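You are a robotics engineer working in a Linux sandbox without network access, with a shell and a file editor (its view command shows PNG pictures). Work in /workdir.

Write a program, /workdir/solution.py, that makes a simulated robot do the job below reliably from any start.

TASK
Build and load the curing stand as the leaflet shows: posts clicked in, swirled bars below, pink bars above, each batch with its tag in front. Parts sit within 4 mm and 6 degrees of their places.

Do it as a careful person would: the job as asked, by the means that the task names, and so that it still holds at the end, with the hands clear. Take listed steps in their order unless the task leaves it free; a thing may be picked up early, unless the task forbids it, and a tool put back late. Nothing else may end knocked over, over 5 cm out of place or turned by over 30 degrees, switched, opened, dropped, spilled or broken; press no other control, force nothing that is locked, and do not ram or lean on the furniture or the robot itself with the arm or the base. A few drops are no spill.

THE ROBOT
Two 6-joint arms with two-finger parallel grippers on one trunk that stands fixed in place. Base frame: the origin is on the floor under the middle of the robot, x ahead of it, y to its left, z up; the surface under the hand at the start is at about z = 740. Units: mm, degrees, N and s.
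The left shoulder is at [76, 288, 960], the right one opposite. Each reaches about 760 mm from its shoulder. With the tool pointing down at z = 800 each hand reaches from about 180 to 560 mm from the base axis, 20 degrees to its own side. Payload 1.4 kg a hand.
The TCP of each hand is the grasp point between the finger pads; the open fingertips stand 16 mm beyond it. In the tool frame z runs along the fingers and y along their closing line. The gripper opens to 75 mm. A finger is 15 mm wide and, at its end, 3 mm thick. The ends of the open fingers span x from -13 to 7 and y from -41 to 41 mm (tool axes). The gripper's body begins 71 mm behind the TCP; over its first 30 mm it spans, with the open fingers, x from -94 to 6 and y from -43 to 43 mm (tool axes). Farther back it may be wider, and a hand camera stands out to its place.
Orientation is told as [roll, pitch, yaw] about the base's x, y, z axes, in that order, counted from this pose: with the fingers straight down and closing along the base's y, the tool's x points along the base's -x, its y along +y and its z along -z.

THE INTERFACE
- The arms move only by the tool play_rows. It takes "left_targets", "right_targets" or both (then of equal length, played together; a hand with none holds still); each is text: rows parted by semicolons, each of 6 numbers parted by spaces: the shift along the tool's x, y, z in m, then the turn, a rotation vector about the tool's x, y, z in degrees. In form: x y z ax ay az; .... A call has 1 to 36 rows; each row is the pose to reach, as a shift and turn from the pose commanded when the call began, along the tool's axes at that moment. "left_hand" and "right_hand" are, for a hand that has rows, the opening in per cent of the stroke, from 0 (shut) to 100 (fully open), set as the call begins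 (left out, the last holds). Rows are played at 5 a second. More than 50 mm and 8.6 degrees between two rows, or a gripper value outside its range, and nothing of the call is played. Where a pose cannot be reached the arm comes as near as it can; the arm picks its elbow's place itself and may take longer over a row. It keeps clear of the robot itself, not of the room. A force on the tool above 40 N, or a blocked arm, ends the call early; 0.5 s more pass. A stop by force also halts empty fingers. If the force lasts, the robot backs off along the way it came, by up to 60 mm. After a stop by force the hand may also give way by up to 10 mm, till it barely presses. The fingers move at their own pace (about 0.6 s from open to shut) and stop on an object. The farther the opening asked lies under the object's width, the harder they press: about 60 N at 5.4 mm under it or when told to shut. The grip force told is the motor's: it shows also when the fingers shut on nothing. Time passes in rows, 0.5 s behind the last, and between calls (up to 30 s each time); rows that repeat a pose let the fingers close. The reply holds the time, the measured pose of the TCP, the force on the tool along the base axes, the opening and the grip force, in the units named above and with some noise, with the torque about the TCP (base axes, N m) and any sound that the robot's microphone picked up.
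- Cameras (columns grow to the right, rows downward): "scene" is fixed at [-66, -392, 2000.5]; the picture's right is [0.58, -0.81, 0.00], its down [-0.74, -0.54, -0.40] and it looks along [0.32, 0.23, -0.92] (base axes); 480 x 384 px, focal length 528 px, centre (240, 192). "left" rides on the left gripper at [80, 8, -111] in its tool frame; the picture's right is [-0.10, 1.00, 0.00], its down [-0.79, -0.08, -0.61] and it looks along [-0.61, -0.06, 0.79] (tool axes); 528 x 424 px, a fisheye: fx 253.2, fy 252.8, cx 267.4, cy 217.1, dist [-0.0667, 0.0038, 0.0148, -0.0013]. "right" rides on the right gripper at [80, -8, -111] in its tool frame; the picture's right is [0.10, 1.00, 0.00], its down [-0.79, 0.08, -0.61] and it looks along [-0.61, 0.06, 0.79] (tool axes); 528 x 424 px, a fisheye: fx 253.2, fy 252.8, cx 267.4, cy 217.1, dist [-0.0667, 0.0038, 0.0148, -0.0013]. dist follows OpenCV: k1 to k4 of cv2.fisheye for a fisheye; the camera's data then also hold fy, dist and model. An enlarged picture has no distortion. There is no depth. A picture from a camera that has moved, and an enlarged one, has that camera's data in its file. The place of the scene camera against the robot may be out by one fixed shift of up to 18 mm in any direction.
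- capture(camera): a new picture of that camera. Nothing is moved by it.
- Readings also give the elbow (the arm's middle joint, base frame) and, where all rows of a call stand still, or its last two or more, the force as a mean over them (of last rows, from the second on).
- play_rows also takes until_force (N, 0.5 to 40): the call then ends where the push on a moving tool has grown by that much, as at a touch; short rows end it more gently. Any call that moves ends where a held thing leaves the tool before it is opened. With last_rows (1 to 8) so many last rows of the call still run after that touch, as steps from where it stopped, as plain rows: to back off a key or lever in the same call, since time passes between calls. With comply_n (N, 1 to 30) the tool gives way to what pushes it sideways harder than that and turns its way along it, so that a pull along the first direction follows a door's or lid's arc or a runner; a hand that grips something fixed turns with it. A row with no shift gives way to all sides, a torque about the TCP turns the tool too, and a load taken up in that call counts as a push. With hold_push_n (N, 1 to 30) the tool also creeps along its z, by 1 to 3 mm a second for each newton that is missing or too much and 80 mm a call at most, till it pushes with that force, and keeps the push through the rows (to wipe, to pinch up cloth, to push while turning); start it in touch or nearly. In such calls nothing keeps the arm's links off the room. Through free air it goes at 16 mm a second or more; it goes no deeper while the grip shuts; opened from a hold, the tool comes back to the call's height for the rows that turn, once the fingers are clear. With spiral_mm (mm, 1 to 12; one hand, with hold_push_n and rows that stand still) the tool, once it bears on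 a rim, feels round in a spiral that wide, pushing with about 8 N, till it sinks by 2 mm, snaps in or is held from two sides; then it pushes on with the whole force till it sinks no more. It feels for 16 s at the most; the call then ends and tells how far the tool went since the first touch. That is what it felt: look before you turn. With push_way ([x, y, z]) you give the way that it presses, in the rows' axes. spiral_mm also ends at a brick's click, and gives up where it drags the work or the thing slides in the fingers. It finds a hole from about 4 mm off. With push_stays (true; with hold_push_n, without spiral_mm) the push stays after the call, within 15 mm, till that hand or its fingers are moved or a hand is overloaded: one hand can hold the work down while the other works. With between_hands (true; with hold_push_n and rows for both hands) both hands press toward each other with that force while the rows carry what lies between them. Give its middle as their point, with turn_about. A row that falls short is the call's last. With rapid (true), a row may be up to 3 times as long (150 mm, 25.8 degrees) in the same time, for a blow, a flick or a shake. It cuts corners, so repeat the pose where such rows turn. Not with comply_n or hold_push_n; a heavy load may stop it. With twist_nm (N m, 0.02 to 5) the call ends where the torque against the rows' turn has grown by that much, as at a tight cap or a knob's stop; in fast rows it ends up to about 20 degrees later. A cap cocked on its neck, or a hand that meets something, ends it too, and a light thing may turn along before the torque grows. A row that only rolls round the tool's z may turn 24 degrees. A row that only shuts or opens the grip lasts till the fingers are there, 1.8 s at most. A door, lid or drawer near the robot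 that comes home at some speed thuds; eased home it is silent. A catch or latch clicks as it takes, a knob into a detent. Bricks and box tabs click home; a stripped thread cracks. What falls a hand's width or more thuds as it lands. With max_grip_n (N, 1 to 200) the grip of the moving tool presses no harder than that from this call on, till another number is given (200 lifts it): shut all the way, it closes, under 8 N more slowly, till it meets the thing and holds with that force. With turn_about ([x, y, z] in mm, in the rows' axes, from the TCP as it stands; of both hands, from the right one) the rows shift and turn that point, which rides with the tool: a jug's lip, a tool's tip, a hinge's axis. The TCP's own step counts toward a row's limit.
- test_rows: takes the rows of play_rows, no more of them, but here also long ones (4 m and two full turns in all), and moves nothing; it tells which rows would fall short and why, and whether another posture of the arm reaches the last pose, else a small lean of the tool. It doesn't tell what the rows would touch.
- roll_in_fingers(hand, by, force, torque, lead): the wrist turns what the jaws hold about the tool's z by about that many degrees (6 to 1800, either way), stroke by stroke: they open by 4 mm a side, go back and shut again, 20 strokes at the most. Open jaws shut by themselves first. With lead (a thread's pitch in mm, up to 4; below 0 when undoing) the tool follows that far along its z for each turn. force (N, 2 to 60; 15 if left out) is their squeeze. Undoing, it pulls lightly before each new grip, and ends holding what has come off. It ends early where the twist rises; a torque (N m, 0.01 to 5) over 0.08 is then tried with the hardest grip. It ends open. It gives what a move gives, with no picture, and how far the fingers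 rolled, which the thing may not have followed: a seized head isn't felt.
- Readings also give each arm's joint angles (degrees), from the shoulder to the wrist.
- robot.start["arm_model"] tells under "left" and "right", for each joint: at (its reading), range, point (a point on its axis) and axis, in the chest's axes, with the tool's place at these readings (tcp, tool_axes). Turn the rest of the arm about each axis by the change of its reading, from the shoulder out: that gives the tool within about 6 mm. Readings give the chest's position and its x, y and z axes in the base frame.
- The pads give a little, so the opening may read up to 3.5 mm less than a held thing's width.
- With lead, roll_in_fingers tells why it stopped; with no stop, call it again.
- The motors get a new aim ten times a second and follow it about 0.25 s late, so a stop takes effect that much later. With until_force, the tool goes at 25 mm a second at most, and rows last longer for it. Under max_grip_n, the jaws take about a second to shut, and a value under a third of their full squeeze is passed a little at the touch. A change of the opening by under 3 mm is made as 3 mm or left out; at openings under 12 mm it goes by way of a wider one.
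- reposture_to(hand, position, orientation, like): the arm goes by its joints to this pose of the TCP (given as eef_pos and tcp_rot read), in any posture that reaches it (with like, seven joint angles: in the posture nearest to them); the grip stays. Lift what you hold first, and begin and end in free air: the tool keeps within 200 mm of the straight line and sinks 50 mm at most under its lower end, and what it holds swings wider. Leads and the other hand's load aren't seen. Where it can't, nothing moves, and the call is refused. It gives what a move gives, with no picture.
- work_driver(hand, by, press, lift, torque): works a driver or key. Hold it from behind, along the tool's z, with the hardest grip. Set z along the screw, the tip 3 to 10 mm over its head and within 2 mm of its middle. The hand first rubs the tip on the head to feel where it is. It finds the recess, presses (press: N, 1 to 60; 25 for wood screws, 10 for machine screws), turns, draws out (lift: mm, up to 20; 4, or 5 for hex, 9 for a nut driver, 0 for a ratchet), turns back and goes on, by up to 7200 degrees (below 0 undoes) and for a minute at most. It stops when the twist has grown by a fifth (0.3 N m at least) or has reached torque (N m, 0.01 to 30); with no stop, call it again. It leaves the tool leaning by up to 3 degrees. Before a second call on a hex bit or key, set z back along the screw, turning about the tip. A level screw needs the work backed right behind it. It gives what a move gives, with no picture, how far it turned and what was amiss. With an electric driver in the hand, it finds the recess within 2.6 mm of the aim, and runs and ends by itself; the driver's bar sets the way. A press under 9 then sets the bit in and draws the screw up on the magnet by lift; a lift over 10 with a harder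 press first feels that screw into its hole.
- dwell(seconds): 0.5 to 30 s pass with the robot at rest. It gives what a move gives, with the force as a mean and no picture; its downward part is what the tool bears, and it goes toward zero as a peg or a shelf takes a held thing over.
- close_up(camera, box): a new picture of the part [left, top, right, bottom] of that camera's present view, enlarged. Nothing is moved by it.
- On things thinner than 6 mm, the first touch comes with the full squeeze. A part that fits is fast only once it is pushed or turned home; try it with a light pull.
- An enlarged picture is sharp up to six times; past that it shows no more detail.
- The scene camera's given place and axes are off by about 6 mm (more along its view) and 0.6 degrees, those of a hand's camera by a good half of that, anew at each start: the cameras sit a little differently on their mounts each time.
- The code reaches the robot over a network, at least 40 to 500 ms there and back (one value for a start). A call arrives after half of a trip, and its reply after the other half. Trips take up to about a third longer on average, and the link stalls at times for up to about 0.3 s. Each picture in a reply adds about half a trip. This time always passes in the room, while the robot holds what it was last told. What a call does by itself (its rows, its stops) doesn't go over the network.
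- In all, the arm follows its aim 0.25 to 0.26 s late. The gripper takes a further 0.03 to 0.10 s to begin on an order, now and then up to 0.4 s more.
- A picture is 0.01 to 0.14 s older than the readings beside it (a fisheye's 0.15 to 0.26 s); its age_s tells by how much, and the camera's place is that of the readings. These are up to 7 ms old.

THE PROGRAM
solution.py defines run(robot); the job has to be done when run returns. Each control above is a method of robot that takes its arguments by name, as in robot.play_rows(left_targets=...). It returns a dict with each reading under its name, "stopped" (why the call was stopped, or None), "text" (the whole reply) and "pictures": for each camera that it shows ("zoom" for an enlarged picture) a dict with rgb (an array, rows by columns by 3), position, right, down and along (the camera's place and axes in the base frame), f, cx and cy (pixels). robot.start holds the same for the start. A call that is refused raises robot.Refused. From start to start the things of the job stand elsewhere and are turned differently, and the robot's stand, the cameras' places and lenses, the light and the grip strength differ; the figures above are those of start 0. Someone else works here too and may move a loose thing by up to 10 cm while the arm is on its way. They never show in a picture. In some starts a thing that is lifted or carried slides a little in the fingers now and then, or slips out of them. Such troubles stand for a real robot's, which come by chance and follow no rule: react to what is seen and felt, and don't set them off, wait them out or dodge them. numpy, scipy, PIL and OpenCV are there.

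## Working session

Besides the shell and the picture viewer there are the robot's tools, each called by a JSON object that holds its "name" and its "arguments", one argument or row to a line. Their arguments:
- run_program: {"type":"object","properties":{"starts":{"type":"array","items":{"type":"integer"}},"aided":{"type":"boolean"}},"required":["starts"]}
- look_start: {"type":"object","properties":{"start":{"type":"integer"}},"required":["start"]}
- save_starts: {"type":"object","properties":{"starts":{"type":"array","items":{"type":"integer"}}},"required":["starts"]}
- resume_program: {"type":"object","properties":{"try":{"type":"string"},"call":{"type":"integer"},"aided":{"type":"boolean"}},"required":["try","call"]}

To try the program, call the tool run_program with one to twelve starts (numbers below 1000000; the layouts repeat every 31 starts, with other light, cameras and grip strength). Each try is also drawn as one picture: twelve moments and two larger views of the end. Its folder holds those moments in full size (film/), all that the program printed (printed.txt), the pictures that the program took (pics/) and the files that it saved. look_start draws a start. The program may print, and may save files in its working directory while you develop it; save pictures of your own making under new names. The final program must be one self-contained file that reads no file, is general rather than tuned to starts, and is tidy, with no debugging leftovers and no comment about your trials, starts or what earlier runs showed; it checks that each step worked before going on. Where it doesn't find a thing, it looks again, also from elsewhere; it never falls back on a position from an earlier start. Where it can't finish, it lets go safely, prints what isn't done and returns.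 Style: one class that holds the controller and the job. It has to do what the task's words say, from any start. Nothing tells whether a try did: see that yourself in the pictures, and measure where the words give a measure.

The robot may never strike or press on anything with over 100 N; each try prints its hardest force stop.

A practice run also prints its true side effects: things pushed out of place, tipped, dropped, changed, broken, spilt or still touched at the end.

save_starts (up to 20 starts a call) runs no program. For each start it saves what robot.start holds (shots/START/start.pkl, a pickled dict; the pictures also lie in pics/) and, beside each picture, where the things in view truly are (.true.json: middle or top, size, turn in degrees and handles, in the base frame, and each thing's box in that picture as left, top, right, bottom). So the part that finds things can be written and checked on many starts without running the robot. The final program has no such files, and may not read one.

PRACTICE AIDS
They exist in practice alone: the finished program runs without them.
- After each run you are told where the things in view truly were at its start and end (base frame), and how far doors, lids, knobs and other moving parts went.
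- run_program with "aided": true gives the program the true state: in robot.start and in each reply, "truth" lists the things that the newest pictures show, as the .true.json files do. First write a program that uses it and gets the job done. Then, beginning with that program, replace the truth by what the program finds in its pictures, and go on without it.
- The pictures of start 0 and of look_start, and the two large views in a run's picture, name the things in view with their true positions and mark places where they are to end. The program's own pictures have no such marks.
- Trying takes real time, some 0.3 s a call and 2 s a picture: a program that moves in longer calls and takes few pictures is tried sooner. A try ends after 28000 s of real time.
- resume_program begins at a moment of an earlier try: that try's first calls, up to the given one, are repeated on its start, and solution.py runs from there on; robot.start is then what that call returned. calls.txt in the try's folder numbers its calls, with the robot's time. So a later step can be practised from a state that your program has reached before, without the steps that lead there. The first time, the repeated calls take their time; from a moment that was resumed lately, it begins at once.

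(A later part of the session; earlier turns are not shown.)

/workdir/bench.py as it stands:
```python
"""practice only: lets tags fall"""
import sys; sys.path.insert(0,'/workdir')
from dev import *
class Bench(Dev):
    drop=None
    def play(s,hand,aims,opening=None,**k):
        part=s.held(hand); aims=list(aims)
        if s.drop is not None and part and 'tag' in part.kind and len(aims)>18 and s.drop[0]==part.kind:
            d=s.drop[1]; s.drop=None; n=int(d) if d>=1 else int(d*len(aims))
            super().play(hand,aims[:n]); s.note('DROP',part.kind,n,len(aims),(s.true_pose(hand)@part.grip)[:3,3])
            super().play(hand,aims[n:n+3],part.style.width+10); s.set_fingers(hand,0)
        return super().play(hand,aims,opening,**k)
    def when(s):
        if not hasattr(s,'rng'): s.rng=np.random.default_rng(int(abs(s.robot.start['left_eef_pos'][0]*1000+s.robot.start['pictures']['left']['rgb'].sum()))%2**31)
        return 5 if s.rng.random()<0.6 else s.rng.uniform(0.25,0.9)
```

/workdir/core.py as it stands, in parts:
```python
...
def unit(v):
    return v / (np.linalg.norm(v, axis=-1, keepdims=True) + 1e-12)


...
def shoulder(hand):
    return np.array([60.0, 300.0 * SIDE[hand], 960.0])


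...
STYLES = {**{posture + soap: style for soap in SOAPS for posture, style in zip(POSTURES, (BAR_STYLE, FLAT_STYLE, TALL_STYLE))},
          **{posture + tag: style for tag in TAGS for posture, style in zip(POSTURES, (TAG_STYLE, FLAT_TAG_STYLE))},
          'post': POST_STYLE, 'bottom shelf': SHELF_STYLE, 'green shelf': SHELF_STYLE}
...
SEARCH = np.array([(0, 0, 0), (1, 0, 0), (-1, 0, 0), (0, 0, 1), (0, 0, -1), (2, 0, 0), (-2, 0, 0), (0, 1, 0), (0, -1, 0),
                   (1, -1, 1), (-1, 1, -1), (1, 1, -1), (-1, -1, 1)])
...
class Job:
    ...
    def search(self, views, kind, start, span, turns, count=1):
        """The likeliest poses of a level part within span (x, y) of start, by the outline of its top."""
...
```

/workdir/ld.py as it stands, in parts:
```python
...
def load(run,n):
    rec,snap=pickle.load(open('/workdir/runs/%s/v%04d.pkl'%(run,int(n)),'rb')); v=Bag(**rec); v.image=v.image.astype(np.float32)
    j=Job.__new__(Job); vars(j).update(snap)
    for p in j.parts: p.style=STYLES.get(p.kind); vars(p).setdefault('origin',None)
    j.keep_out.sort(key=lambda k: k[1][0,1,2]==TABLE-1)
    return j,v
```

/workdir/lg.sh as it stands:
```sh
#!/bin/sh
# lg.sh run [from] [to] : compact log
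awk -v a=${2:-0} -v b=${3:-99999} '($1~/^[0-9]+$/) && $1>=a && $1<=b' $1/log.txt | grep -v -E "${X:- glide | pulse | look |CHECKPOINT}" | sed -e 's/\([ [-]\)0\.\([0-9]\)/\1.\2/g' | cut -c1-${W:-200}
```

View /workdir/v/m.jpg

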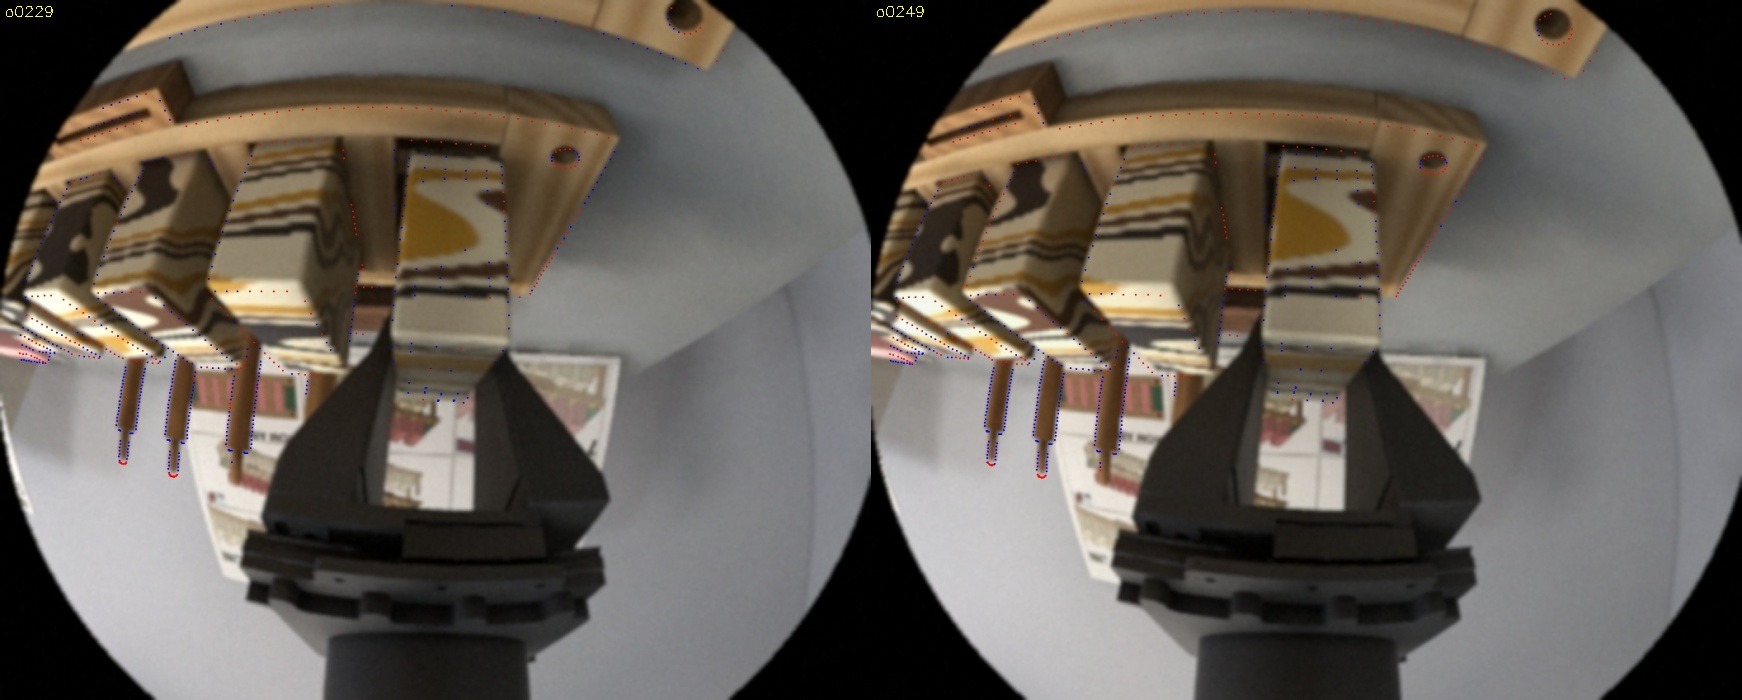

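```bash
cd /workdir; cat > tland.py <<'EOF'
import glob,re,numpy as np,collections
from core import *
np.set_printoptions(precision=2,suppress=True,linewidth=200)
def vec(s): return np.array([float(x) for x in s.split()])
data=collections.defaultdict(list)
for f in sorted(glob.glob('runs/0[5-7]*/log.txt')):
    run=int(f.split('/')[1][:3])
    if run<52: continue
    kind=None; T=[]; fresh=False
    def end():
        if T and kind: data[kind].append((f,hand,T))
    for l in open(f):
        w=l.split()
        if len(w)<3: continue
        if w[2]=='plan':
            end(); T=[]; kind=' '.join(w[3:5]) if w[3]!='post' else 'post'; hand='left' if ' left ' in l else 'right'
        if w[2]=='look': 
            m=re.search(r'look \w+ \[(.*?)\]',l); pos=vec(m[1])
        if w[2]=='miss': pre=vec(re.search(r'\[(.*?)\]',l)[1]); fresh=True
        if w[2]=='in' and kind!='post':
            s=vec(re.findall(r'\[(.*?)\]',l)[1])
            if fresh: T.append([pre,s,pos,s]); fresh=False
            elif T: T[-1][3]=s
    end()
import pickle; pickle.dump(dict(data),open('land.pkl','wb'))
for kind,L in data.items():
    n=np.array([len(T) for _,_,T in L]); print(kind,len(L),np.bincount(n.clip(0,14))[1:])
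    st=STYLES.get(kind)
    if st is None: continue
    pairs=[]; firsts=[]
    for f,hand,T in L:
        res=[]
        for k,(pre,s,pos,last) in enumerate(T):
            if last[2]<-3: break
            out=unit((pos-shoulder(hand))[:2]); aim=SEARCH[k%13][:2]*np.array(st.stride[:2])
            res.append(s[:2]-aim)
            if k==0: firsts.append(np.r_[s[:2],s[:2]@out])
        pairs+=[np.r_[a,b] for a,b in zip(res,res[1:])][:5]
    if len(pairs)>5:
        P=np.array(pairs); print('   pairs',len(P),'sd',P.std(0),'corr x %.2f y %.2f'%(np.corrcoef(P[:,0],P[:,2])[0,1],np.corrcoef(P[:,1],P[:,3])[0,1]),'first fails mean',np.mean(firsts,0),'sd',np.std(firsts,0))
    for f,hand,T in L:
        if len(T)>=6: print('     ',f.split('/')[1],hand,len(T),T[0][2],'mean resid',np.mean([s[:2]-SEARCH[k%13][:2]*np.array(st.stride[:2]) for k,(_,s,_,_) in enumerate(T[:-1])],0),'last',T[-1][3][:3])
EOF
python3 tland.py
```

```text
pink bar 346 [321  13   7   2   0   0   0   0   3]
   pairs 21 sd [0.88 0.55 0.78 0.62] corr x -0.29 y 0.45 first fails mean [0.38 1.14 1.01] sd [0.71 0.58 0.72]
      061_start24 right 9 [402.6  99.  928.1] mean resid [0.94 1.47] last [-0.61 -0.77 -5.5 ]
      068_start210 right 9 [402.4  98.7 906.4] mean resid [0.83 1.4 ] last [-0.01 -1.7  -4.4 ]
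      075_start29 right 9 [402.8 112.1 802.1] mean resid [1.45 1.58] last [-0.04 -1.65 -7.3 ]
rose tag 58 [44  7  6  0  0  0  0  0  0  0  0  0  0  1]
   pairs 11 sd [0.6  0.63 1.04 0.62] corr x 0.15 y 0.59 first fails mean [-0.26  0.06 -0.01] sd [0.47 0.57 0.47]
      066_start201 right 117 [407.6 -87.1 893.3] mean resid [-1.31  0.78] last [-1.4  -0.07 -4.1 ]
swirled bar 516 [483  13  13   2   0   1   0   3   0   0   0   0   0   1]
   pairs 42 sd [0.78 1.35 0.58 1.28] corr x 0.29 y 0.89 first fails mean [ 1.35 -0.89  1.87] sd [0.9  1.02 0.78]
      058_start169 left 8 [430.7 -34.9 804.6] mean resid [ 1.35 -1.29] last [-0.17  1.49 -8.3 ]
      058_start187 left 8 [450.7 -82.3 808.5] mean resid [ 1.26 -1.53] last [ 1.02  1.02 -4.1 ]
      064_start53 left 8 [410.8 -86.5 807.8] mean resid [ 1.33 -1.6 ] last [ 1.52  1.56 -5.1 ]
      067_start232 right 6 [ 466.9 -110.4  808. ] mean resid [2.31 0.97] last [ 4.1  -0.66 -4.5 ]
      076_start2 right 104 [410.7  95.2 809.8] mean resid [1.78 1.92] last [1.09 2.06 1.71]
swirl tag 62 [46 12  1  2  0  1]
   pairs 9 sd [0.88 0.72 0.71 0.8 ] corr x 0.18 y 0.02 first fails mean [-0.42 -0.01 -0.26] sd [0.43 0.49 0.57]
      058_start187 left 6 [386.9  38.  799.8] mean resid [ 0.11 -0.43] last [-0.35  0.52 -3.1 ]
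green shelf 56 [52  2  1  0  1]
```

```bash
cd /workdir; cat > tland2.py <<'EOF'
import pickle,numpy as np
from core import *
np.set_printoptions(precision=2,suppress=True,linewidth=200)
data=pickle.load(open('land.pkl','rb'))
R=[]
for kind in ('pink bar','swirled bar'):
    for f,hand,T in data[kind]:
        pre,s,pos,last=T[0]; d=(pos-shoulder(hand))[:2]; o=unit(d)
        R.append([abs(o[1]),np.linalg.norm(d),last[2]>-3,s[0],s[1]*np.sign(o[1]),pre[0],pre[1]*np.sign(o[1]),kind=='pink bar'])
R=np.array(R)
for a,b in ((0,.2),(.2,.35),(.35,.5),(.5,.6),(.6,.7),(.7,1)):
    m=(R[:,0]>=a)&(R[:,0]<b); ok=m&(R[:,2]==0); bad=m&(R[:,2]==1)
    print(a,b,m.sum(),'fail %.2f'%R[m,2].mean(),'reach %.0f'%R[m,1].mean(),'ok seen',R[ok,3:5].mean(0),R[ok,3:5].std(0),'fail seen',R[bad,3:5].mean(0) if bad.any() else '', 'pre',R[m,5:7].mean(0))
print(R[R[:,2]==1][:,[0,1,3,4,5,6,7]][np.argsort(R[R[:,2]==1][:,0])])
for kind in ('swirl tag','rose tag'):
    print(kind); print(np.array([np.r_[unit((T[0][2]-shoulder(hand))[:2]),T[0][1][:2],T[0][3][2]] for f,hand,T in data[kind] if T[0][3][2]>-3]))
EOF
python3 tland2.py
```

```text
0 0.2 7 fail 0.00 reach 359 ok seen [-0.34 -0.29] [0.8  0.32] fail seen  pre [-0.23  0.24]
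0.2 0.35 104 fail 0.02 reach 398 ok seen [-0.16 -0.01] [0.66 0.5 ] fail seen [1.84 0.73] pre [ 0.02 -0.03]
0.35 0.5 233 fail 0.04 reach 416 ok seen [-0.17  0.16] [0.64 0.59] fail seen [2.22 0.92] pre [ 0.02 -0.13]
0.5 0.6 177 fail 0.03 reach 450 ok seen [-0.13  0.27] [0.69 0.5 ] fail seen [0.84 1.13] pre [ 0.15 -0.09]
0.6 0.7 227 fail 0.09 reach 490 ok seen [-0.16  0.26] [0.72 0.58] fail seen [0.42 1.19] pre [ 0.15 -0.06]
0.7 1 114 fail 0.15 reach 520 ok seen [0.09 0.31] [0.65 0.63] fail seen [1.   1.49] pre [ 0.1  -0.08]
[[  0.24 380.9    2.94   0.79  -0.69  -0.33   0.  ]
 [  0.32 432.32   0.74   0.67   0.1   -0.34   1.  ]
 [  0.36 413.03   3.     1.45  -0.96  -0.61   0.  ]
 [  0.36 418.04   2.58   0.61  -0.11   0.43   0.  ]
 [  0.38 379.2    1.85   1.     0.07  -0.47   0.  ]
 [  0.42 454.09   2.85   1.5   -0.82  -0.76   0.  ]
 [  0.42 448.91   1.97   0.93   0.18   0.13   0.  ]
 [  0.47 454.88   1.91  -0.19  -0.83   0.88   0.  ]
 [  0.48 399.46   2.86   1.75  -0.73  -0.61   0.  ]
 [  0.49 424.25   2.38   0.43  -1.1    0.61   0.  ]
 [  0.5  476.02   0.62   0.84   0.16  -0.06   1.  ]
 [  0.5  401.87   0.79   0.23   0.39   0.45   1.  ]
 [  0.51 403.03   0.89   1.03   0.14  -0.15   1.  ]
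 [  0.53 471.81  -0.27   1.59   0.73  -0.62   1.  ]
 [  0.55 477.65   1.15   1.17   0.14  -0.18   0.  ]
 [  0.57 477.04   0.42   1.04  -0.52  -0.73   1.  ]
 [  0.58 422.11   2.05   1.7    0.27  -0.12   0.  ]
 [  0.6  510.26   0.79  -0.1    0.17   0.73   0.  ]
 [  0.62 534.65  -0.13   2.05   1.16  -0.68   1.  ]
 [  0.64 472.4   -0.69   1.38   1.06  -0.66   1.  ]
 [  0.65 529.14  -0.02   0.66   0.49   0.49   1.  ]
 [  0.65 528.43   0.71   1.11  -0.6    0.18   1.  ]
 [  0.66 533.92  -0.28   1.36   0.43  -0.45   1.  ]
 [  0.66 507.93   1.18   1.73  -0.26  -0.59   0.  ]
 [  0.66 462.85   0.82   1.09   0.13  -0.2    1.  ]
 [  0.66 537.75   1.96   0.34  -1.06   0.72   0.  ]
 [  0.66 471.46  -0.29   0.79   0.39   0.19   1.  ]
 [  0.67 549.03   0.35   0.16  -0.18   0.66   1.  ]
 [  0.67 499.58   0.48   1.35   0.87  -0.49   0.  ]
 [  0.67 501.06   0.87   1.74   0.59  -0.61   0.  ]
 [  0.67 549.86  -0.8    0.62   0.29   0.05   1.  ]
 [  0.68 506.79   1.39   0.95  -0.63   0.08   0.  ]
 [  0.68 504.84  -0.1    1.75   1.16  -0.9    0.  ]
 [  0.68 528.43   0.1    1.81   0.24  -0.73   1.  ]
 [  0.69 498.61   1.15   2.11   0.35  -0.91   0.  ]
 [  0.7  546.92   0.46   1.05   0.61  -0.33   0.  ]
 [  0.7  546.63   0.54   1.94   0.7   -0.89   0.  ]
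 [  0.71 499.36   0.73   1.7    0.48  -0.43   1.  ]
 [  0.71 548.58   0.33   1.44   1.1   -0.19   0.  ]
 [  0.71 503.98   0.9    1.74   0.67  -0.52   1.  ]
 [  0.72 496.95   2.45   1.04  -0.48  -0.36   0.  ]
 [  0.73 523.93   0.49   1.76   0.72  -0.42   0.  ]
 [  0.74 523.13   0.67   1.72   0.73  -0.51   0.  ]
 [  0.74 521.96   1.5    1.22   0.2   -0.26   0.  ]
 [  0.74 522.11   1.85   1.5   -0.43  -0.29   0.  ]
 [  0.74 522.39   0.8    2.31   0.27  -0.8    0.  ]
 [  0.75 531.06   1.33   1.61  -0.3   -0.53   0.  ]
 [  0.75 528.37   1.66   2.11   0.2   -0.2    0.  ]
 [  0.75 533.22   0.43   0.17  -0.77   0.66   1.  ]
 [  0.76 531.98   0.26   0.22  -0.03   0.35   0.  ]
 [  0.76 525.55  -0.33   1.9    0.56  -0.61   1.  ]
 [  0.76 525.9    1.5    1.4    0.03  -0.03   1.  ]
 [  0.76 532.39  -0.13   1.07   1.1   -0.05   0.  ]
 [  0.77 536.04   2.54   2.4   -0.63  -0.47   1.  ]]
swirl tag
[[ 0.61 -0.8  -0.55  0.52 -1.17]
 [ 0.73 -0.68 -0.47  0.19 -0.73]
 [ 0.81 -0.58 -0.38  0.42 -0.96]
 [ 0.67 -0.74 -0.36 -0.4  -0.91]
 [ 0.84  0.54 -0.44  0.68 -1.41]
 [ 0.78 -0.63 -1.19 -0.5  -1.24]
 [ 0.74 -0.68 -0.1  -0.05 -1.17]
 [ 0.65 -0.76 -0.45  0.54 -1.52]
 [ 0.76 -0.65 -0.55  0.12 -0.87]
 [ 0.78 -0.62 -0.47  0.09 -1.08]
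 [ 0.71 -0.7  -0.26 -0.14 -0.82]
 [ 0.77 -0.64 -0.79  0.11 -0.82]
 [ 0.77 -0.64 -0.28 -0.53 -0.7 ]
 [ 0.74 -0.68 -0.98  0.48 -1.08]
 [ 0.77 -0.64 -0.32 -0.42 -0.92]
 [ 0.67 -0.74  0.9  -1.23  2.03]]
rose tag
[[ 0.65  0.76 -0.33 -0.26 -1.09]
 [ 0.63  0.78  0.28  0.61  1.4 ]
 [ 0.61  0.79  0.05  0.22 -1.71]
 [ 0.67 -0.74  0.1  -0.41 -2.42]
 [ 0.85  0.53 -0.29 -0.19 -2.21]
 [ 0.73  0.69 -0.09  0.49 -1.13]
 [ 0.6   0.8  -0.19 -0.22 -1.02]
 [ 0.62  0.78 -0.53 -0.63 -1.16]
 [ 0.65  0.76 -0.25  0.43 -1.11]
 [ 0.7   0.72 -0.15  0.33 -0.86]
 [ 0.85  0.52 -1.6   1.45  2.96]
 [ 0.66 -0.75  0.41 -0.85 -0.04]
 [ 0.62 -0.78 -0.75 -0.26 -2.28]
 [ 0.63  0.78 -0.32  0.18 -2.67]]
```

```bash
cd /workdir; X=" glide | pulse |CHECKPOINT| trim " W=170 sh lg.sh runs/076_start13 180 240; grep -n "stop\|force" runs/076_start13/calls.txt | tail -5 | cut -c1-200
```

```text
180 349 look left [423.9 197.0 804.3] jump [-.45 -1.42 -.71 .11 -.02 -.10] b1.00 g1.00
180 349 grip swirled bar [-.13 .10 .10 .08 .06 -.04] 1.00
180 349 miss [.16 1.65 1.15 .14 -.36 .01]
182 351 look left [424.2 198.0 804.2] jump [.10 -.01 .07 -.02 .01 -.02] b1.00 g1.00
182 351 grip swirled bar [.04 .00 -.03 .04 -.00 .06] 1.00
182 351 miss [-.26 .21 1.13 -.32 -.32 -.12]
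184 353 grip swirled bar [.02 .08 -.01 .07 -.03 .07] .99
184 353 in [-.05 -.05 -4.6 .49 .90 .24] seen [.04 -.22 -4.1 .55 .74 .20] [-3.0 1.00 1.10]
185 356 down [-1.68 .29 1.71 .00 .57 .06] [6.0 -3.5 2.90]
186 357 down [-1.66 .85 .92 .20 .48 .10] [1.30 -.60 7.1]
187 357 grip swirled bar [-.02 .03 .03 .00 -.00 .09] .99
187 357 seen [-1.43 .15 2.01 .12 .35 .07]
190 363 look left [417.6 199.7 835.1] jump [-.15 .13 -.20 -.01 .02 .06] b1.00 g1.00
190 363 result swirled bar [-1.79 .03 .08 .29 -.48 -.12] .98
190 363 plan swirl tag 19 left turn 0 0 tilt 20.00 lean -6 at [.00 .00 13.0] open 60 spare 8 [3.7 3.0] J3 80.45
192 367 look left [529.1 206.7 816.2] jump [.18 -.53 2.58 .02 -.05 -.11] b1.00 r0.93
192 367 follow swirl tag 19 [-.08 -.19 .12 -.02 .05 -.44] 1.00
195 370 look left [530.8 208.2 816.8] jump [.06 .39 .11 .02 -.08 .03] b1.00 r0.93
195 370 follow swirl tag 19 [.09 -.45 .15 -.04 .07 -.38] 1.00
195 370 poise [-1.56 .92 1.62 .60 .14 -.32]
197 372 look left [530.9 207.9 817.0] jump [.04 .84 .08 .05 -.02 .00] b1.00 r0.94
197 372 follow swirl tag 19 [.14 -.69 .15 .00 .06 -1.11] .99
197 372 poise [-1.57 .75 1.87 .60 .02 .43]
199 376 at grasp [.18 .30 1.62 .51 -.19 .40]
200 378 closed 50.50 12.80
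202 386 DROP swirl tag 27 32 [369.3 77.0 819.5]
205 394 STOP stopped in row 11 (left hand): the held thing left the tool; the commanded pose is now the measured one [] 23.00
205 394 TROUBLE the swirl tag slipped out
208 400 look left [515.1 210.6 913.9] jump [.81 -.11 -.81 -.05 .07 .21] p1.00
210 405 look left [527.2 295.9 915.0] jump [-.65 .04 -.62 .04 .01 -.17] g0.98
212 412 look left [496.0 103.1 907.4] jump [.34 -.46 -.48 -.03 .00 .02] 
214 414 look left [496.0 102.9 907.4] jump [.00 -.00 -.00 -.00 .00 .00] 
214 414 refound swirl tag .43 [542.2 201.5 770.9] -5.88 [('swirl tag', .42), ('swirl tag', .43)]
216 421 look left [559.0 215.5 908.3] jump [1.80 .85 .23 .04 -.27 .40] b0.35
218 423 look left [559.8 215.5 908.5] jump [.21 .05 -.06 -.00 -.04 .06] b0.38
218 423 refound swirl tag .38 [543.2 203.9 766.7] -2.23 [('swirl tag', .38), ('swirl tag', .37)]
220 430 look left [440.7 209.7 914.3] jump [-2.43 -.30 .10 -.05 .36 -.36] g1.00
220 430 refound swirl tag .36 [542.1 201.7 770.8] -5.97 [('swirl tag', .34), ('swirl tag', .36)]
220 430 FAIL the swirl tag was not found again
222 441 plan rose tag 20 right turn 0 0 tilt 25.00 lean -.00 at [.00 -15.0 13.0] open 23 spare 5 [10.0 5.9] J3 48.33
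226 452 look right [540.5 -84.3 814.3] jump [1.71 .88 .55 .41 -.68 .04] g0.85
226 452 follow rose tag 20 [-.02 -.00 .00 .00 -.00 .00] .00
226 452 follow rose tag 20 [8.0 -.46 -.03 -.01 .27 -2.80] .07
226 452 TROUBLE the rose tag is not where it was
229 462 look right [445.7 -2.74 951.0] jump [-1.06 -1.66 -1.40 -.42 .19 .20] g1.00
229 462 refind rack .61 [66.7 9.4 .50 -.41 .14 -9.2]
229 462 look right [445.6 -2.75 951.4] jump [-.05 -.02 .32 -.04 -.03 .01] g1.00 r0.46
231 468 look right [520.2 -149.8 926.5] jump [.04 .91 .84 .31 .05 -.02] g0.90 r0.59
231 468 refind rack .59 [.26 .83 -.61 -.07 -.56 -.03]
233 474 look right [515.0 -.84 952.8] jump [-.83 -.83 -.30 -.09 -.18 .00] g1.00 r0.53
233 474 refind rack .53 [.38 .07 -.48 -.18 -.03 -.10]
235 478 look right [405.0 24.0 966.5] jump [.94 1.07 -1.47 -.04 .22 .01] g1.00 r0.44
235 478 refind rack .49 [-3.9 -.51 2.70 .64 -1.48 1.32]
235 478 FAIL the rack was not found again
```

View /workdir/runs/076_start13/film.png

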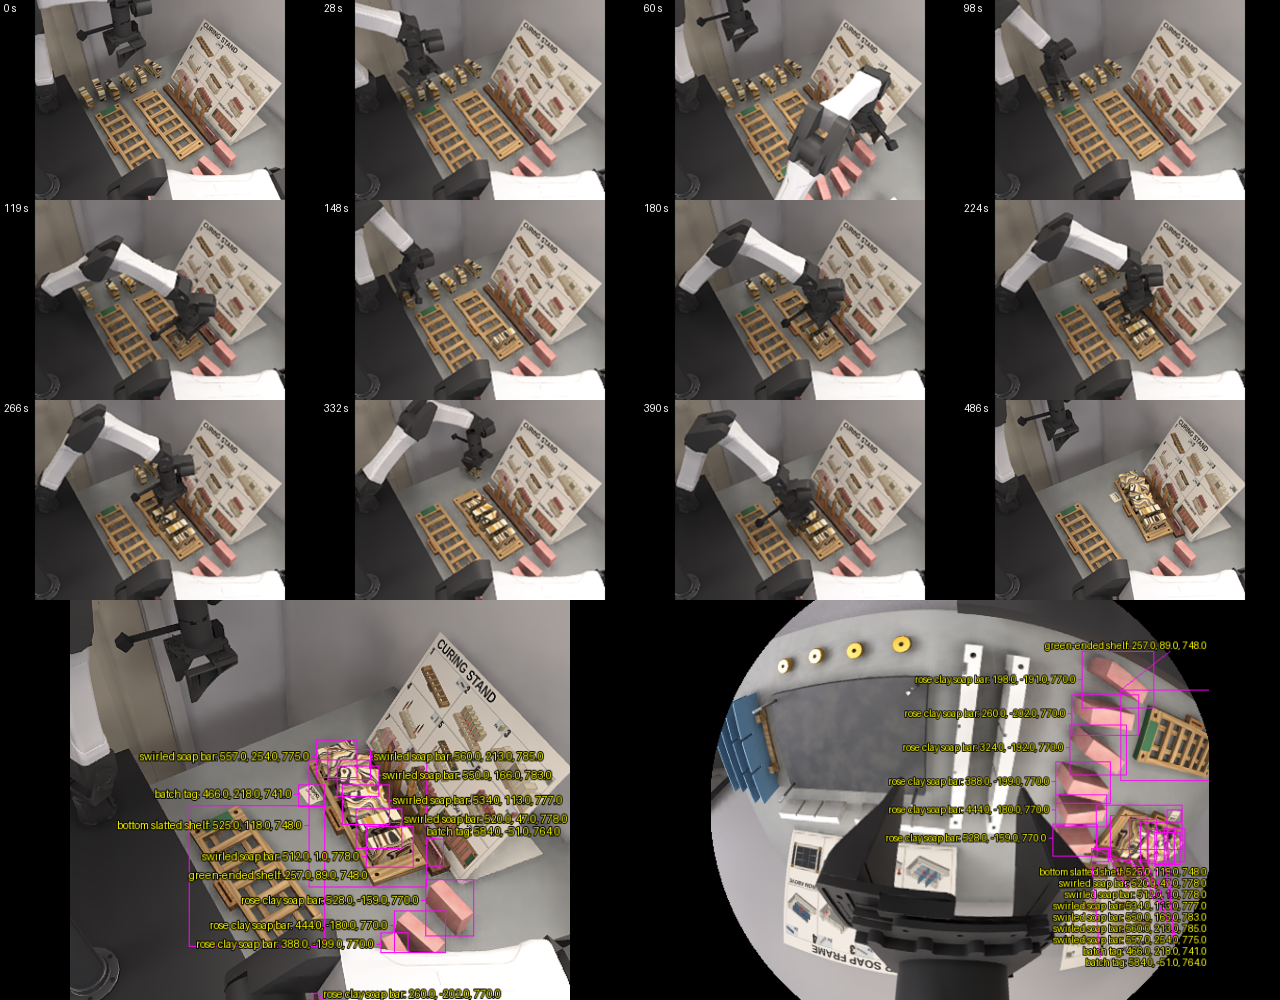

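```bash
cd /workdir; sed -i 's/super().play(hand,aims\[n:n+3\],part.style.width+10); s.set_fingers(hand,0)/super().play(hand,aims[n:n+3],part.style.width+10); s.set_fingers(hand,0); aims=aims[n+3:] or aims[-1:]/' bench.py; for s in 3 7; do n=$(grep -m1 " DROP " runs/076_start$s/log.txt | cut -d' ' -f1); echo == $s; X=" glide | pulse |CHECKPOINT| trim | look | poise | follow " W=150 sh lg.sh runs/076_start$s $n 999 | head -75; done
```

```text
== 3
215 405 DROP swirl tag 5 34 [598.1 105.7 845.1]
217 411 TROUBLE the swirl tag slipped out
224 430 refound flat swirl tag .99 [543.4 101.5 741.5] 2.03 [('swirl tag', .43), ('swirl tag', .43), ('flat swirl tag', .99)]
224 430 plan flat swirl tag 19 left turn 0 0 tilt 20.00 lean 0 at [.00 .00 11.1] open 74 spare 8 [12.0 1.01] J3 64.17
230 443 BLOCKED [21.3 -8.6 22.0 -2.12 -4.8 -.44]
234 450 BLOCKED [19.9 -7.9 21.8 -2.06 -4.9 .01]
236 455 BLOCKED [21.1 -7.5 21.8 -2.36 -5.0 -.31]
237 459 TROUBLE the fingers do not pass the flat swirl tag
244 479 refound flat swirl tag 1.00 [542.5 102.8 742.1] 3.21 [('flat swirl tag', 1.0), ('flat swirl tag', 1.0)]
244 479 plan flat swirl tag 19 left turn 0 0 tilt 20.00 lean 0 at [9.0 .00 11.1] open 74 spare 8 [11.5 -.15] J3 59.27
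246 484 TROUBLE the flat swirl tag is not where it was
253 506 refound flat swirl tag 1.00 [542.2 103.3 742.2] 3.31 [('flat swirl tag', 1.0), ('flat swirl tag', 1.0)]
253 506 plan flat swirl tag 19 left turn 0 0 tilt 30.00 lean 0 at [9.0 .00 11.9] open 70 spare 8 [9.5 -.05] J3 77.48
256 512 TROUBLE the flat swirl tag is not where it was
263 532 refound flat swirl tag 1.00 [542.2 103.4 742.0] 3.42 [('flat swirl tag', 1.0), ('flat swirl tag', 1.0)]
263 532 plan flat swirl tag 19 left turn 0 0 tilt 10.00 lean 0 at [.00 .00 10.0] open 74 spare 2.50 [11.5 -.51] J3 34.72
265 540 plan flat swirl tag 19 left turn 0 0 tilt 10.00 lean 0 at [.00 .00 10.0] open 74 spare .50 [11.5 -.84] J3 31.11
279 569 at grasp [-3.9 3.4 1.36 .70 .98 -.01]
280 575 closed .00 37.80
282 579 TROUBLE the fingers have no good hold of the flat swirl tag
288 597 refound flat swirl tag 1.00 [539.9 142.4 741.5] 2.44 [('flat swirl tag', .45), ('flat swirl tag', .34), ('flat swirl tag', 1.0), ('flat swirl 
288 597 plan flat swirl tag 19 left turn 0 0 tilt 10.00 lean 0 at [9.0 .00 10.0] open 58 spare 5 [4.0 .99] J3 44.81
311 632 at grasp [-.45 .08 -.63 .10 -.37 -.06]
312 635 closed 49.50 10.30
318 648 grip flat swirl tag [.22 -1.79 -.80 1.01 -.45 .15] 1.00
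322 654 set down [-1.50 .27 -.51 -.15 .22 .04] [.60 1.00 7.2]
327 660 result flat swirl tag [-.10 2.09 .50 -1.38 -.13 .34] 1.00
327 660 plan flat swirl tag 19 left turn 0 0 tilt 45.00 lean 0 at [8.0 .00 12.3] open 58 spare 8 [4.0 .98] J3 96.23
338 691 at grasp [-1.04 .14 -.72 -1.15 .21 .07]
339 694 closed 49.10 13.00
344 714 FAIL 
353 751 plan rose tag 20 right turn 0 0 tilt 35.00 lean -6.00 at [.00 -15.0 13.0] open 16 spare 5 [5.0 4.3] J3 40.91
360 766 at grasp [-.52 .84 .36 -.69 .56 -.26]
361 769 closed 2.60 14.70
363 773 DROP rose tag 5 45 [584.7 -163.7 863.1]
364 775 STOP None ['heard: thud'] 12.60
365 777 TROUBLE the rose tag slipped out
373 803 refound flat rose tag .90 [553.9 -165.3 741.5] 1.87 [('rose tag', .24), ('rose tag', .22), ('flat rose tag', .9)]
373 803 plan flat rose tag 20 right turn 0 0 tilt 20.00 lean 0 at [.00 .00 11.1] open 58 spare 2.50 [4.0 .34] J3 68.31
379 821 at grasp [-.35 -1.28 1.03 .10 .16 -.19]
380 824 closed 49.30 12.20
384 835 grip flat rose tag [.04 -1.34 .70 .55 -.15 .07] 1.00
385 837 set down [1.62 2.04 -.03 .18 -.03 -.27] [-8.2 -13.2 3.3]
388 841 result flat rose tag [.08 1.27 .37 -2.07 .00 .35] 1.00
388 841 plan flat rose tag 20 left turn 0 0 tilt 45.00 lean 0 at [8.0 .00 12.3] open 58 spare 8 [4.0 .99] J3 130.38
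402 876 at grasp [-.45 -.55 .19 -.76 .37 .19]
403 878 closed 49.50 9.70
411 898 stand [1.48 -.42 1.11 .01 -.22 -.25] [1.00 .70 -.90]
414 902 result rose tag [-2.01 -3.9 2.62 6.7 1.83 -.90] .75
414 902 TROUBLE the rose tag sits badly
== 7
247 417 DROP swirl tag 5 34 [550.7 71.1 839.6]
249 423 TROUBLE the swirl tag slipped out
256 444 refound flat swirl tag .99 [524.6 130.3 741.5] -91.89 [('swirl tag', .46), ('swirl tag', .44), ('flat swirl tag', .99), ('flat swirl tag', .99
256 444 plan flat swirl tag 19 left turn 0 0 tilt 45.00 lean 0 at [8.0 .00 12.3] open 58 spare 8 [4.0 1.21] J3 71.59
266 467 at grasp [-1.53 .55 -.29 .07 .65 -.09]
267 469 closed 49.30 12.10
274 486 stand [-1.04 -.88 2.03 -.07 .27 -.10] [-1.50 -1.30 -.40]
277 490 result swirl tag [.28 -.83 .12 4.0 -2.32 .14] .71
277 490 plan swirl tag 19 left turn 0 0 tilt 20.00 lean 0 at [.00 .00 13.0] open 70 spare 8 [10.0 19.3] J3 142.66
284 512 at grasp [-.16 -.83 1.55 .08 1.10 -.26]
285 518 closed .00 39.00
287 523 TROUBLE the fingers have no good hold of the swirl tag
295 549 refound flat swirl tag 1.00 [242.6 191.7 741.5] -120.31 [('swirl tag', .0), ('swirl tag', .55), ('flat swirl tag', 1.0), ('flat swirl tag', 1.
295 549 plan flat swirl tag 19 left turn 0 0 tilt 10.00 lean 0 at [.00 .00 10.0] open 58 spare 8 [4.0 .97] J3 146.51
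306 574 at grasp [.25 -.21 .57 -.48 .19 .42]
307 576 closed 49.30 12.40
312 596 grip flat swirl tag [-.16 -1.03 .32 2.59 -.23 -.15] .88
315 601 set down [-2.80 .77 -.13 .42 .48 -.13] [-2.00 .80 13.0]
318 606 result flat swirl tag [-.00 .87 -.20 2.39 .07 .03] 1.00
318 606 plan flat swirl tag 19 left turn 0 0 tilt 45.00 lean 0 at [8.0 .00 12.3] open 58 spare 8 [4.0 .99] J3 152.84
328 624 at grasp [-4.5 -1.71 1.15 -.61 1.51 -.06]
329 627 closed 49.30 13.40
331 638 STOP stopped in row 35 (left hand): the held thing left the tool; the commanded pose is now the measured one [] 31.60
331 638 TROUBLE the flat swirl tag slipped out
338 657 refound flat swirl tag 1.00 [258.2 205.4 741.5] 148.21 [('flat swirl tag', .0), ('flat swirl tag', .38), ('flat swirl tag', 1.0), ('flat swirl
338 657 plan flat swirl tag 19 left turn 0 0 tilt -10.00 lean 0 at [.00 .00 9.0] open 58 spare 8 [4.0 .96] J3 125.00
345 675 at grasp [-1.80 .98 -.18 -.14 -.16 .10]
346 677 closed 49.30 12.40
349 685 grip flat swirl tag [-.13 .85 -.74 .52 -.19 -.04] .92
352 690 set down [-2.41 1.71 -.13 .27 .22 .00] [-1.30 .60 9.0]
355 694 result flat swirl tag [-.25 -.19 .07 .70 .05 .02] 1.00
355 694 plan flat swirl tag 19 left turn 0 0 tilt 45.00 lean 0 at [8.0 .00 12.3] open 58 spare 8 [4.0 .99] J3 153.09
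371 720 at grasp [-2.44 -1.05 .41 -1.29 .82 -.19]
372 722 closed 49.30 13.00
381 746 stand [1.11 .43 .85 .09 -.36 -.05] [-.90 -.10 -.80]
384 750 result swirl tag [.22 -.77 .16 4.5 -2.62 .10] .70
384 750 plan swirl tag 19 left turn 0 0 tilt 20.00 lean 0 at [.00 .00 13.0] open 70 spare 8 [10.0 19.3] J3 142.66
387 764 FAIL 
390 778 plan rose tag 20 right turn 0 0 tilt 25.00 lean -.00 at [.00 -15.0 13.0] open 27 spare 5 [12.0 5.9] J3 72.15
398 795 at grasp [.52 .22 1.26 .58 .11 -.16]
399 799 closed 2.80 9.50
401 807 DROP rose tag 27 48 [425.1 122.3 937.4]
402 808 STOP None ['heard: thud'] 12.70
403 810 TROUBLE the rose tag slipped out
409 824 refound flat rose tag 1.00 [404.4 125.4 741.5] .32 [('rose tag', -.15), ('rose tag', -.15), ('flat rose tag', 1.0), ('flat rose tag', 1.0), ('
409 824 plan flat rose tag 20 left turn 0 0 tilt 45.00 lean 0 at [8.0 .00 12.3] open 58 spare 8 [4.0 .45] J3 139.69
418 852 at grasp [.86 1.34 .60 .06 .06 .35]
419 855 closed 49.30 12.70
428 872 stand [-1.40 -1.04 .95 -.26 .33 -.05] [-2.40 -.10 -.20]
431 876 result rose tag [-.22 .06 .07 .32 -.18 -.02] 1.00
```

```bash
cd /workdir; for s in 5 16 24 11; do n=$(grep -m1 " DROP " runs/076_start$s/log.txt | cut -d' ' -f1); echo == $s; X=" glide | pulse |CHECKPOINT| trim | look | poise | follow | grip | close | miss " W=150 sh lg.sh runs/076_start$s $n 999 | head -32; done; grep -n "def offset" -A6 parts/a_geometry.py;  grep -n "def nudged" -A6 parts/a_geometry.py; grep -n "def ry" -A3 parts/a_geometry.py; grep -n "def tool_turn" -A5 parts/*.py
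```

```text
== 5
216 504 DROP swirl tag 24 32 [348.6 -82.6 867.3]
217 505 STOP None ['heard: thud'] 59.60
218 511 TROUBLE the swirl tag slipped out
225 537 refound flat swirl tag .81 [395.5 -101.0 810.8] -80.63 [('swirl tag', .0), ('swirl tag', .31), ('flat swirl tag', .81)]
225 537 plan flat swirl tag 19 left turn 0 0 tilt 45.00 lean 0 at [8.0 .00 12.3] open 74 spare 8 [10.4 10.3] J3 71.08
232 558 at grasp [-.18 -.17 -.95 1.42 .66 -.50]
233 565 closed .00 30.30
235 570 TROUBLE the fingers have no good hold of the flat swirl tag
242 592 refound flat swirl tag .81 [403.8 -103.5 810.4] 104.29 [('flat swirl tag', .81), ('flat swirl tag', .8), ('flat swirl tag', .75), ('flat swirl
242 592 plan flat swirl tag 19 right turn 0 0 tilt -35.00 lean 0 at [8.0 .00 9.0] open 74 spare 8 [10.4 4.4] J3 86.11
247 616 plan flat swirl tag 19 left turn 0 0 tilt 38.00 lean 0 at [9.0 .00 12.2] open 74 spare 8 [10.8 -.37] J3 60.96
255 642 TROUBLE the flat swirl tag is not where it was
262 666 refound flat swirl tag .75 [403.6 -104.7 809.5] 105.97 [('flat swirl tag', .6), ('flat swirl tag', .72), ('flat swirl tag', .75)]
262 666 plan flat swirl tag 19 right turn 0 0 tilt -35.00 lean 0 at [8.0 .00 9.0] open 74 spare 8 [10.1 8.2] J3 89.36
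278 710 at grasp [.03 .25 -.26 .54 -.69 .36]
279 716 closed .00 15.70
281 721 TROUBLE the fingers have no good hold of the flat swirl tag
288 744 refound swirl tag .78 [487.2 -219.9 758.0] -179.99 [('flat swirl tag', .69), ('flat swirl tag', .69), ('swirl tag', .78)]
288 744 TROUBLE no arm reaches
290 754 TROUBLE no arm reaches
291 754 TROUBLE no arm reaches
292 754 TROUBLE no arm reaches
293 754 TROUBLE no arm reaches
293 754 FAIL no arm reaches
295 780 plan rose tag 20 right turn 0 0 tilt 25.00 lean -.00 at [.00 -15.0 13.0] open 19 spare 5 [8.0 5.9] J3 68.74
304 806 at grasp [-.47 .32 1.18 .00 -.05 .11]
305 809 closed 2.20 31.00
307 815 DROP rose tag 16 51 [523.1 -203.5 911.6]
308 817 STOP None ['heard: thud'] 13.30
309 820 TROUBLE the rose tag slipped out
317 846 refound rose tag .94 [527.0 -208.4 774.1] -1.40 [('rose tag', .52), ('rose tag', .49), ('rose tag', .94), ('rose tag', .94), ('rose tag', .94)
317 846 plan rose tag 20 right turn 0 0 tilt 25.00 lean -3.00 at [.00 -15.0 13.0] open 27 spare 5 [8.0 7.4] J3 48.36
== 16
199 427 DROP swirl tag 16 33 [439.6 121.6 873.7]
201 434 TROUBLE the swirl tag slipped out
208 455 refound swirl tag .82 [484.4 171.5 774.1] -1.36 [('swirl tag', .0), ('swirl tag', .54), ('swirl tag', .82), ('swirl tag', .78)]
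208 455 TROUBLE no arm reaches
210 464 TROUBLE no arm reaches
212 471 TROUBLE no arm reaches
213 471 TROUBLE no arm reaches
214 471 TROUBLE no arm reaches
215 471 TROUBLE no arm reaches
216 471 TROUBLE no arm reaches
217 471 TROUBLE no arm reaches
217 471 FAIL no arm reaches
219 502 plan rose tag 20 right turn 0 0 tilt 25.00 lean -.00 at [.00 -15.0 13.0] open 19 spare 5 [8.0 5.9] J3 59.40
229 523 at grasp [.97 -.28 .52 -.47 -.36 .43]
230 526 closed 2.90 11.00
232 533 DROP rose tag 20 39 [438.6 -224.6 851.4]
234 537 TROUBLE the rose tag slipped out
241 557 refound flat rose tag 1.00 [410.4 -257.6 741.5] -61.59 [('rose tag', .46), ('rose tag', .43), ('flat rose tag', 1.0), ('flat rose tag', 1.0), 
241 557 TROUBLE no arm reaches
243 566 TROUBLE no arm reaches
244 566 TROUBLE no arm reaches
245 566 TROUBLE no arm reaches
246 566 TROUBLE no arm reaches
247 566 TROUBLE no arm reaches
248 566 TROUBLE no arm reaches
249 566 TROUBLE no arm reaches
249 566 FAIL no arm reaches
== 24
211 424 DROP swirl tag 5 33 [521.2 126.1 842.1]
213 430 TROUBLE the swirl tag slipped out
220 450 refound swirl tag .99 [514.8 131.7 770.4] 1.87 [('swirl tag', .99), ('swirl tag', .99)]
220 450 TROUBLE no arm reaches
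222 459 TROUBLE no arm reaches
223 459 TROUBLE no arm reaches
224 459 TROUBLE no arm reaches
225 459 TROUBLE no arm reaches
226 459 TROUBLE no arm reaches
227 459 TROUBLE no arm reaches
228 459 TROUBLE no arm reaches
228 459 FAIL no arm reaches
230 499 plan rose tag 20 right turn 0 0 tilt 30.00 lean -.00 at [.00 -15.0 13.0] open 19 spare 5 [8.0 5.6] J3 72.16
238 518 at grasp [.67 .23 .35 -.01 -.42 .39]
239 521 closed 2.70 13.50
241 525 DROP rose tag 5 47 [526.5 -137.8 830.8]
243 528 TROUBLE the rose tag slipped out
251 555 refound flat rose tag .94 [489.2 -140.6 753.8] 1.54 [('rose tag', .09), ('rose tag', .09), ('flat rose tag', .94), ('flat rose tag', .94)]
251 555 TROUBLE no arm reaches
253 572 TROUBLE no arm reaches
254 572 TROUBLE no arm reaches
255 572 TROUBLE no arm reaches
256 572 TROUBLE no arm reaches
257 572 TROUBLE no arm reaches
258 572 TROUBLE no arm reaches
259 572 TROUBLE no arm reaches
259 572 FAIL no arm reaches
== 11
254 533 DROP swirl tag 5 33 [537.5 169.7 844.4]
256 539 TROUBLE the swirl tag slipped out
263 557 refound swirl tag .00 [528.3 172.2 751.0] -5.44 [('swirl tag', .0), ('swirl tag', .0)]
265 567 refound swirl tag .00 [530.1 169.3 741.8] -1.69 [('swirl tag', .0), ('swirl tag', .0)]
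267 577 refound swirl tag .00 [530.0 169.1 741.5] -1.36 [('swirl tag', .0), ('swirl tag', .0)]
267 577 FAIL the swirl tag was not found again
269 592 plan rose tag 20 right turn 0 0 tilt 25.00 lean -.00 at [.00 -15.0 13.0] open 16 spare 5 [6.5 5.9] J3 65.86
277 610 at grasp [-.52 -.61 .25 .07 .28 .65]
278 612 closed 2.60 12.70
280 616 DROP rose tag 5 39 [521.3 -98.9 834.5]
282 620 TROUBLE the rose tag slipped out
289 644 refound rose tag .98 [519.2 -97.1 763.7] -2.31 [('rose tag', .98), ('rose tag', .98)]
289 644 plan rose tag 20 right turn 0 0 tilt 25.00 lean -.00 at [.00 -15.0 13.0] open 16 spare 5 [6.0 5.2] J3 68.85
297 662 at grasp [.74 .55 1.89 -.65 -.10 .30]
298 664 closed 2.60 14.10
307 681 stand [.05 .43 .76 -.07 .27 .11] [-.10 .80 -2.10]
311 683 cage 7.20 [-.42 .11 -.66 -.44 -.04 -.07] .50 .94
314 689 result rose tag [.42 -.74 .14 -.59 -.04 -.35] .97
60:def offset(A, B):
61-    """The step that nudges A to B."""
62-    return np.r_[B[:3, 3] - A[:3, 3], Rotation.from_matrix(B[:3, :3] @ A[:3, :3].T).as_rotvec(degrees=True)]
63-
64-
65-def riding(arm):
66-    """The matrix that turns a body's step into the step of a point at arm from its origin."""
55:def nudged(T, step):
56-    """T shifted, and turned about its own origin, by a step given in the outer frame's axes."""
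57-    return pose(T[:3, 3] + step[:3], Rotation.from_rotvec(step[3:], degrees=True).as_matrix() @ T[:3, :3])
58-
59-
60-def offset(A, B):
61-    """The step that nudges A to B."""
31:def ry(a):
32-    c, s = np.cos(np.radians(a)), np.sin(np.radians(a))
33-    return np.array([[c, 0, s], [0, 1, 0], [-s, 0, c]])
34-
parts/a_geometry.py:84:def tool_turn(yaw=0.0, tilt=0.0):
parts/a_geometry.py-85-    """Fingers down, then swung ahead by tilt about their closing line, then turned by yaw."""
parts/a_geometry.py-86-    return rz(yaw) @ ry(-tilt) @ DOWN
parts/a_geometry.py-87-
parts/a_geometry.py-88-
parts/a_geometry.py-89-def shoulder(hand):
```

```bash
cd /workdir; grep -n "def clearance" -B1 -A16 parts/d_moving.py; grep -n "def hand_points" -B2 -A22 parts/b_models.py;  grep -n "def gap" -A14 parts/*.py; grep -n "slipped out" -B8 -A3 parts/d_moving.py
```

```text
183-
184:    def clearance(self, hand, T, carried, obstacles, berth=0.0):
185-        """How far points carried by the tool at T stay from the obstacles, and from a berth round the robot."""
186-        points = apply(T, carried)
187-        room = gap(points, obstacles)
188-        return min(room, gap(apply(self.read_pose(hand, T), carried), ROBOT) - berth) if points[:, 0].min() < 210 else room
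189-
190-    def route(self, hand, start, goal, carried, obstacles):
191-        """The corners of a clear and low way by the joints from start to goal; None if there is none.
192-
193-        It passes higher than a bar stands and keeps 14 mm from everything, except near its ends."""
194-        ends = [(T[:3, 3], min(self.clearance(hand, T, carried, obstacles) - 2.5, 1.5)) for T in (start, goal)]
195-
196-        def tool_at(q):
197-            return self.true_pose(hand, chain(hand, q)[0])
198-
199-        def passable(a, b):
200-            step = offset(tool_at(a), tool_at(b))
138-
139-@lru_cache(maxsize=64)
140:def hand_points(opening):
141-    """Points on the skin of the gripper, its camera and the wrist, in the tool frame."""
142-    points = [skin((-94, -45, -100), (7, 45, -66), 15), skin((-80, -36, -230), (-8, 36, -110), 40),
143-              skin((66, -24, -130), (98, 24, -101), 13), skin((10, -15, -140), (60, 15, -110), 15)]
144-    for z, s in product((16, 8, 0, -10, -20, -30, -40, -50, -58), (-1, 1)):
145-        back = np.interp(-z, (-16, 38, 53, 58), (-9, -45, -70, -94))
146-        thick = np.interp(-z, (-16, 14, 50), (2.5, 6.8, 24.5))
147-        points += [lattice((back, s * y, z), (4.5 if z > 12 else 7, s * y, z), 10) for y in (opening / 2, opening / 2 + thick)]
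148-    return np.vstack(points)
149-
150-
151-PAD = np.array([-5.0, 0.0, 6.0])        # the middle of the finger pads in the tool frame
152-TIPS = np.array([(4.5, 0, 16), (-9, 0, 16)]) - PAD      # the corners of the fingertips, seen from there
153-# The trunk and the shoulders, which the arms keep out of by their readings.
154-TRUNK_FRONT = 165.0
155-TRUNK = np.array([((-300, -440, 0), (TRUNK_FRONT, 440, 857))], float)
156-SHOULDERS = np.array([((-50, 230, 856), (126, 370, 1060)), ((-50, -370, 856), (126, -230, 1060))], float)
157-ROBOT = solids([(np.eye(4), TRUNK), (np.eye(4), SHOULDERS)])
158-SHELF_BOXES = np.array(
159-    [((50.5 * s - 6.5, -136, 0), (50.5 * s + 6.5, 136, 17)) for s in (-1, 1)]
160-    + [((-57, 153 * s - 17, 0), (57, 153 * s + 17, 17)) for s in (-1, 1)]
161-    + [((23 * s - 6, -136, 0), (23 * s + 6, 136, 8)) for s in (-1, 1)]
162-    + [((-44, 48 * k - 8, 8), (44, 48 * k + 8, 16.7)) for k in range(-2, 3)] + [((-74, -33, 0), (-57, 33, 17))], float)
parts/b_models.py:32:def gap(points, obstacles, enough=20.0):
parts/b_models.py-33-    """How far the points stay from the solids; below zero inside one."""
parts/b_models.py-34-    middles, axes, halves = obstacles
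parts/b_models.py-35-    span = np.einsum('nij,nj->ni', np.abs(axes), halves) + enough
parts/b_models.py-36-    near = ((middles + span > points.min(0)) & (middles - span < points.max(0))).all(1)
parts/b_models.py-37-    if not near.any():
parts/b_models.py-38-        return enough
parts/b_models.py-39-    points = points[points[:, 2] < (middles + span)[near, 2].max()]
parts/b_models.py-40-    beyond = np.abs((points - middles[near, None]) @ axes[near]) - halves[near, None]
parts/b_models.py-41-    return np.maximum(np.maximum(beyond[..., 0], beyond[..., 1]), beyond[..., 2]).min(initial=enough)
parts/b_models.py-42-
parts/b_models.py-43-
parts/b_models.py-44-def lattice(low, high, step):
parts/b_models.py-45-    axes = [np.linspace(a, b, int(np.ceil((b - a) / step)) + 1) for a, b in zip(low, high)]
parts/b_models.py-46-    return np.stack(np.meshgrid(*axes, indexing='ij'), -1).reshape(-1, 3)
46-            self.robot.reposture_to(hand=hand, position=self.reply[hand + '_eef_pos'],
47-                                    orientation=self.reply[hand + '_tcp_rot'], like=self.reply[hand + '_joint angles'])
48-            self.aim_doubt[hand] = LOST_AIM / 4
49-
50-    def check_hold(self, hand):
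51-        part = self.held(hand)
52-        if part and (self.opening(hand) < 0.5 * part.style.width or 'left the tool' in (self.reply['stopped'] or '')):
53-            part.T, part.hand = self.true_pose(hand) @ part.grip, None
54:            raise Trouble('the %s slipped out' % part.kind, part)
55-
56-    def posture(self, hand, T, least_bend=0.0):
57-        return joints(hand, self.read_pose(hand, T), least_bend)
```

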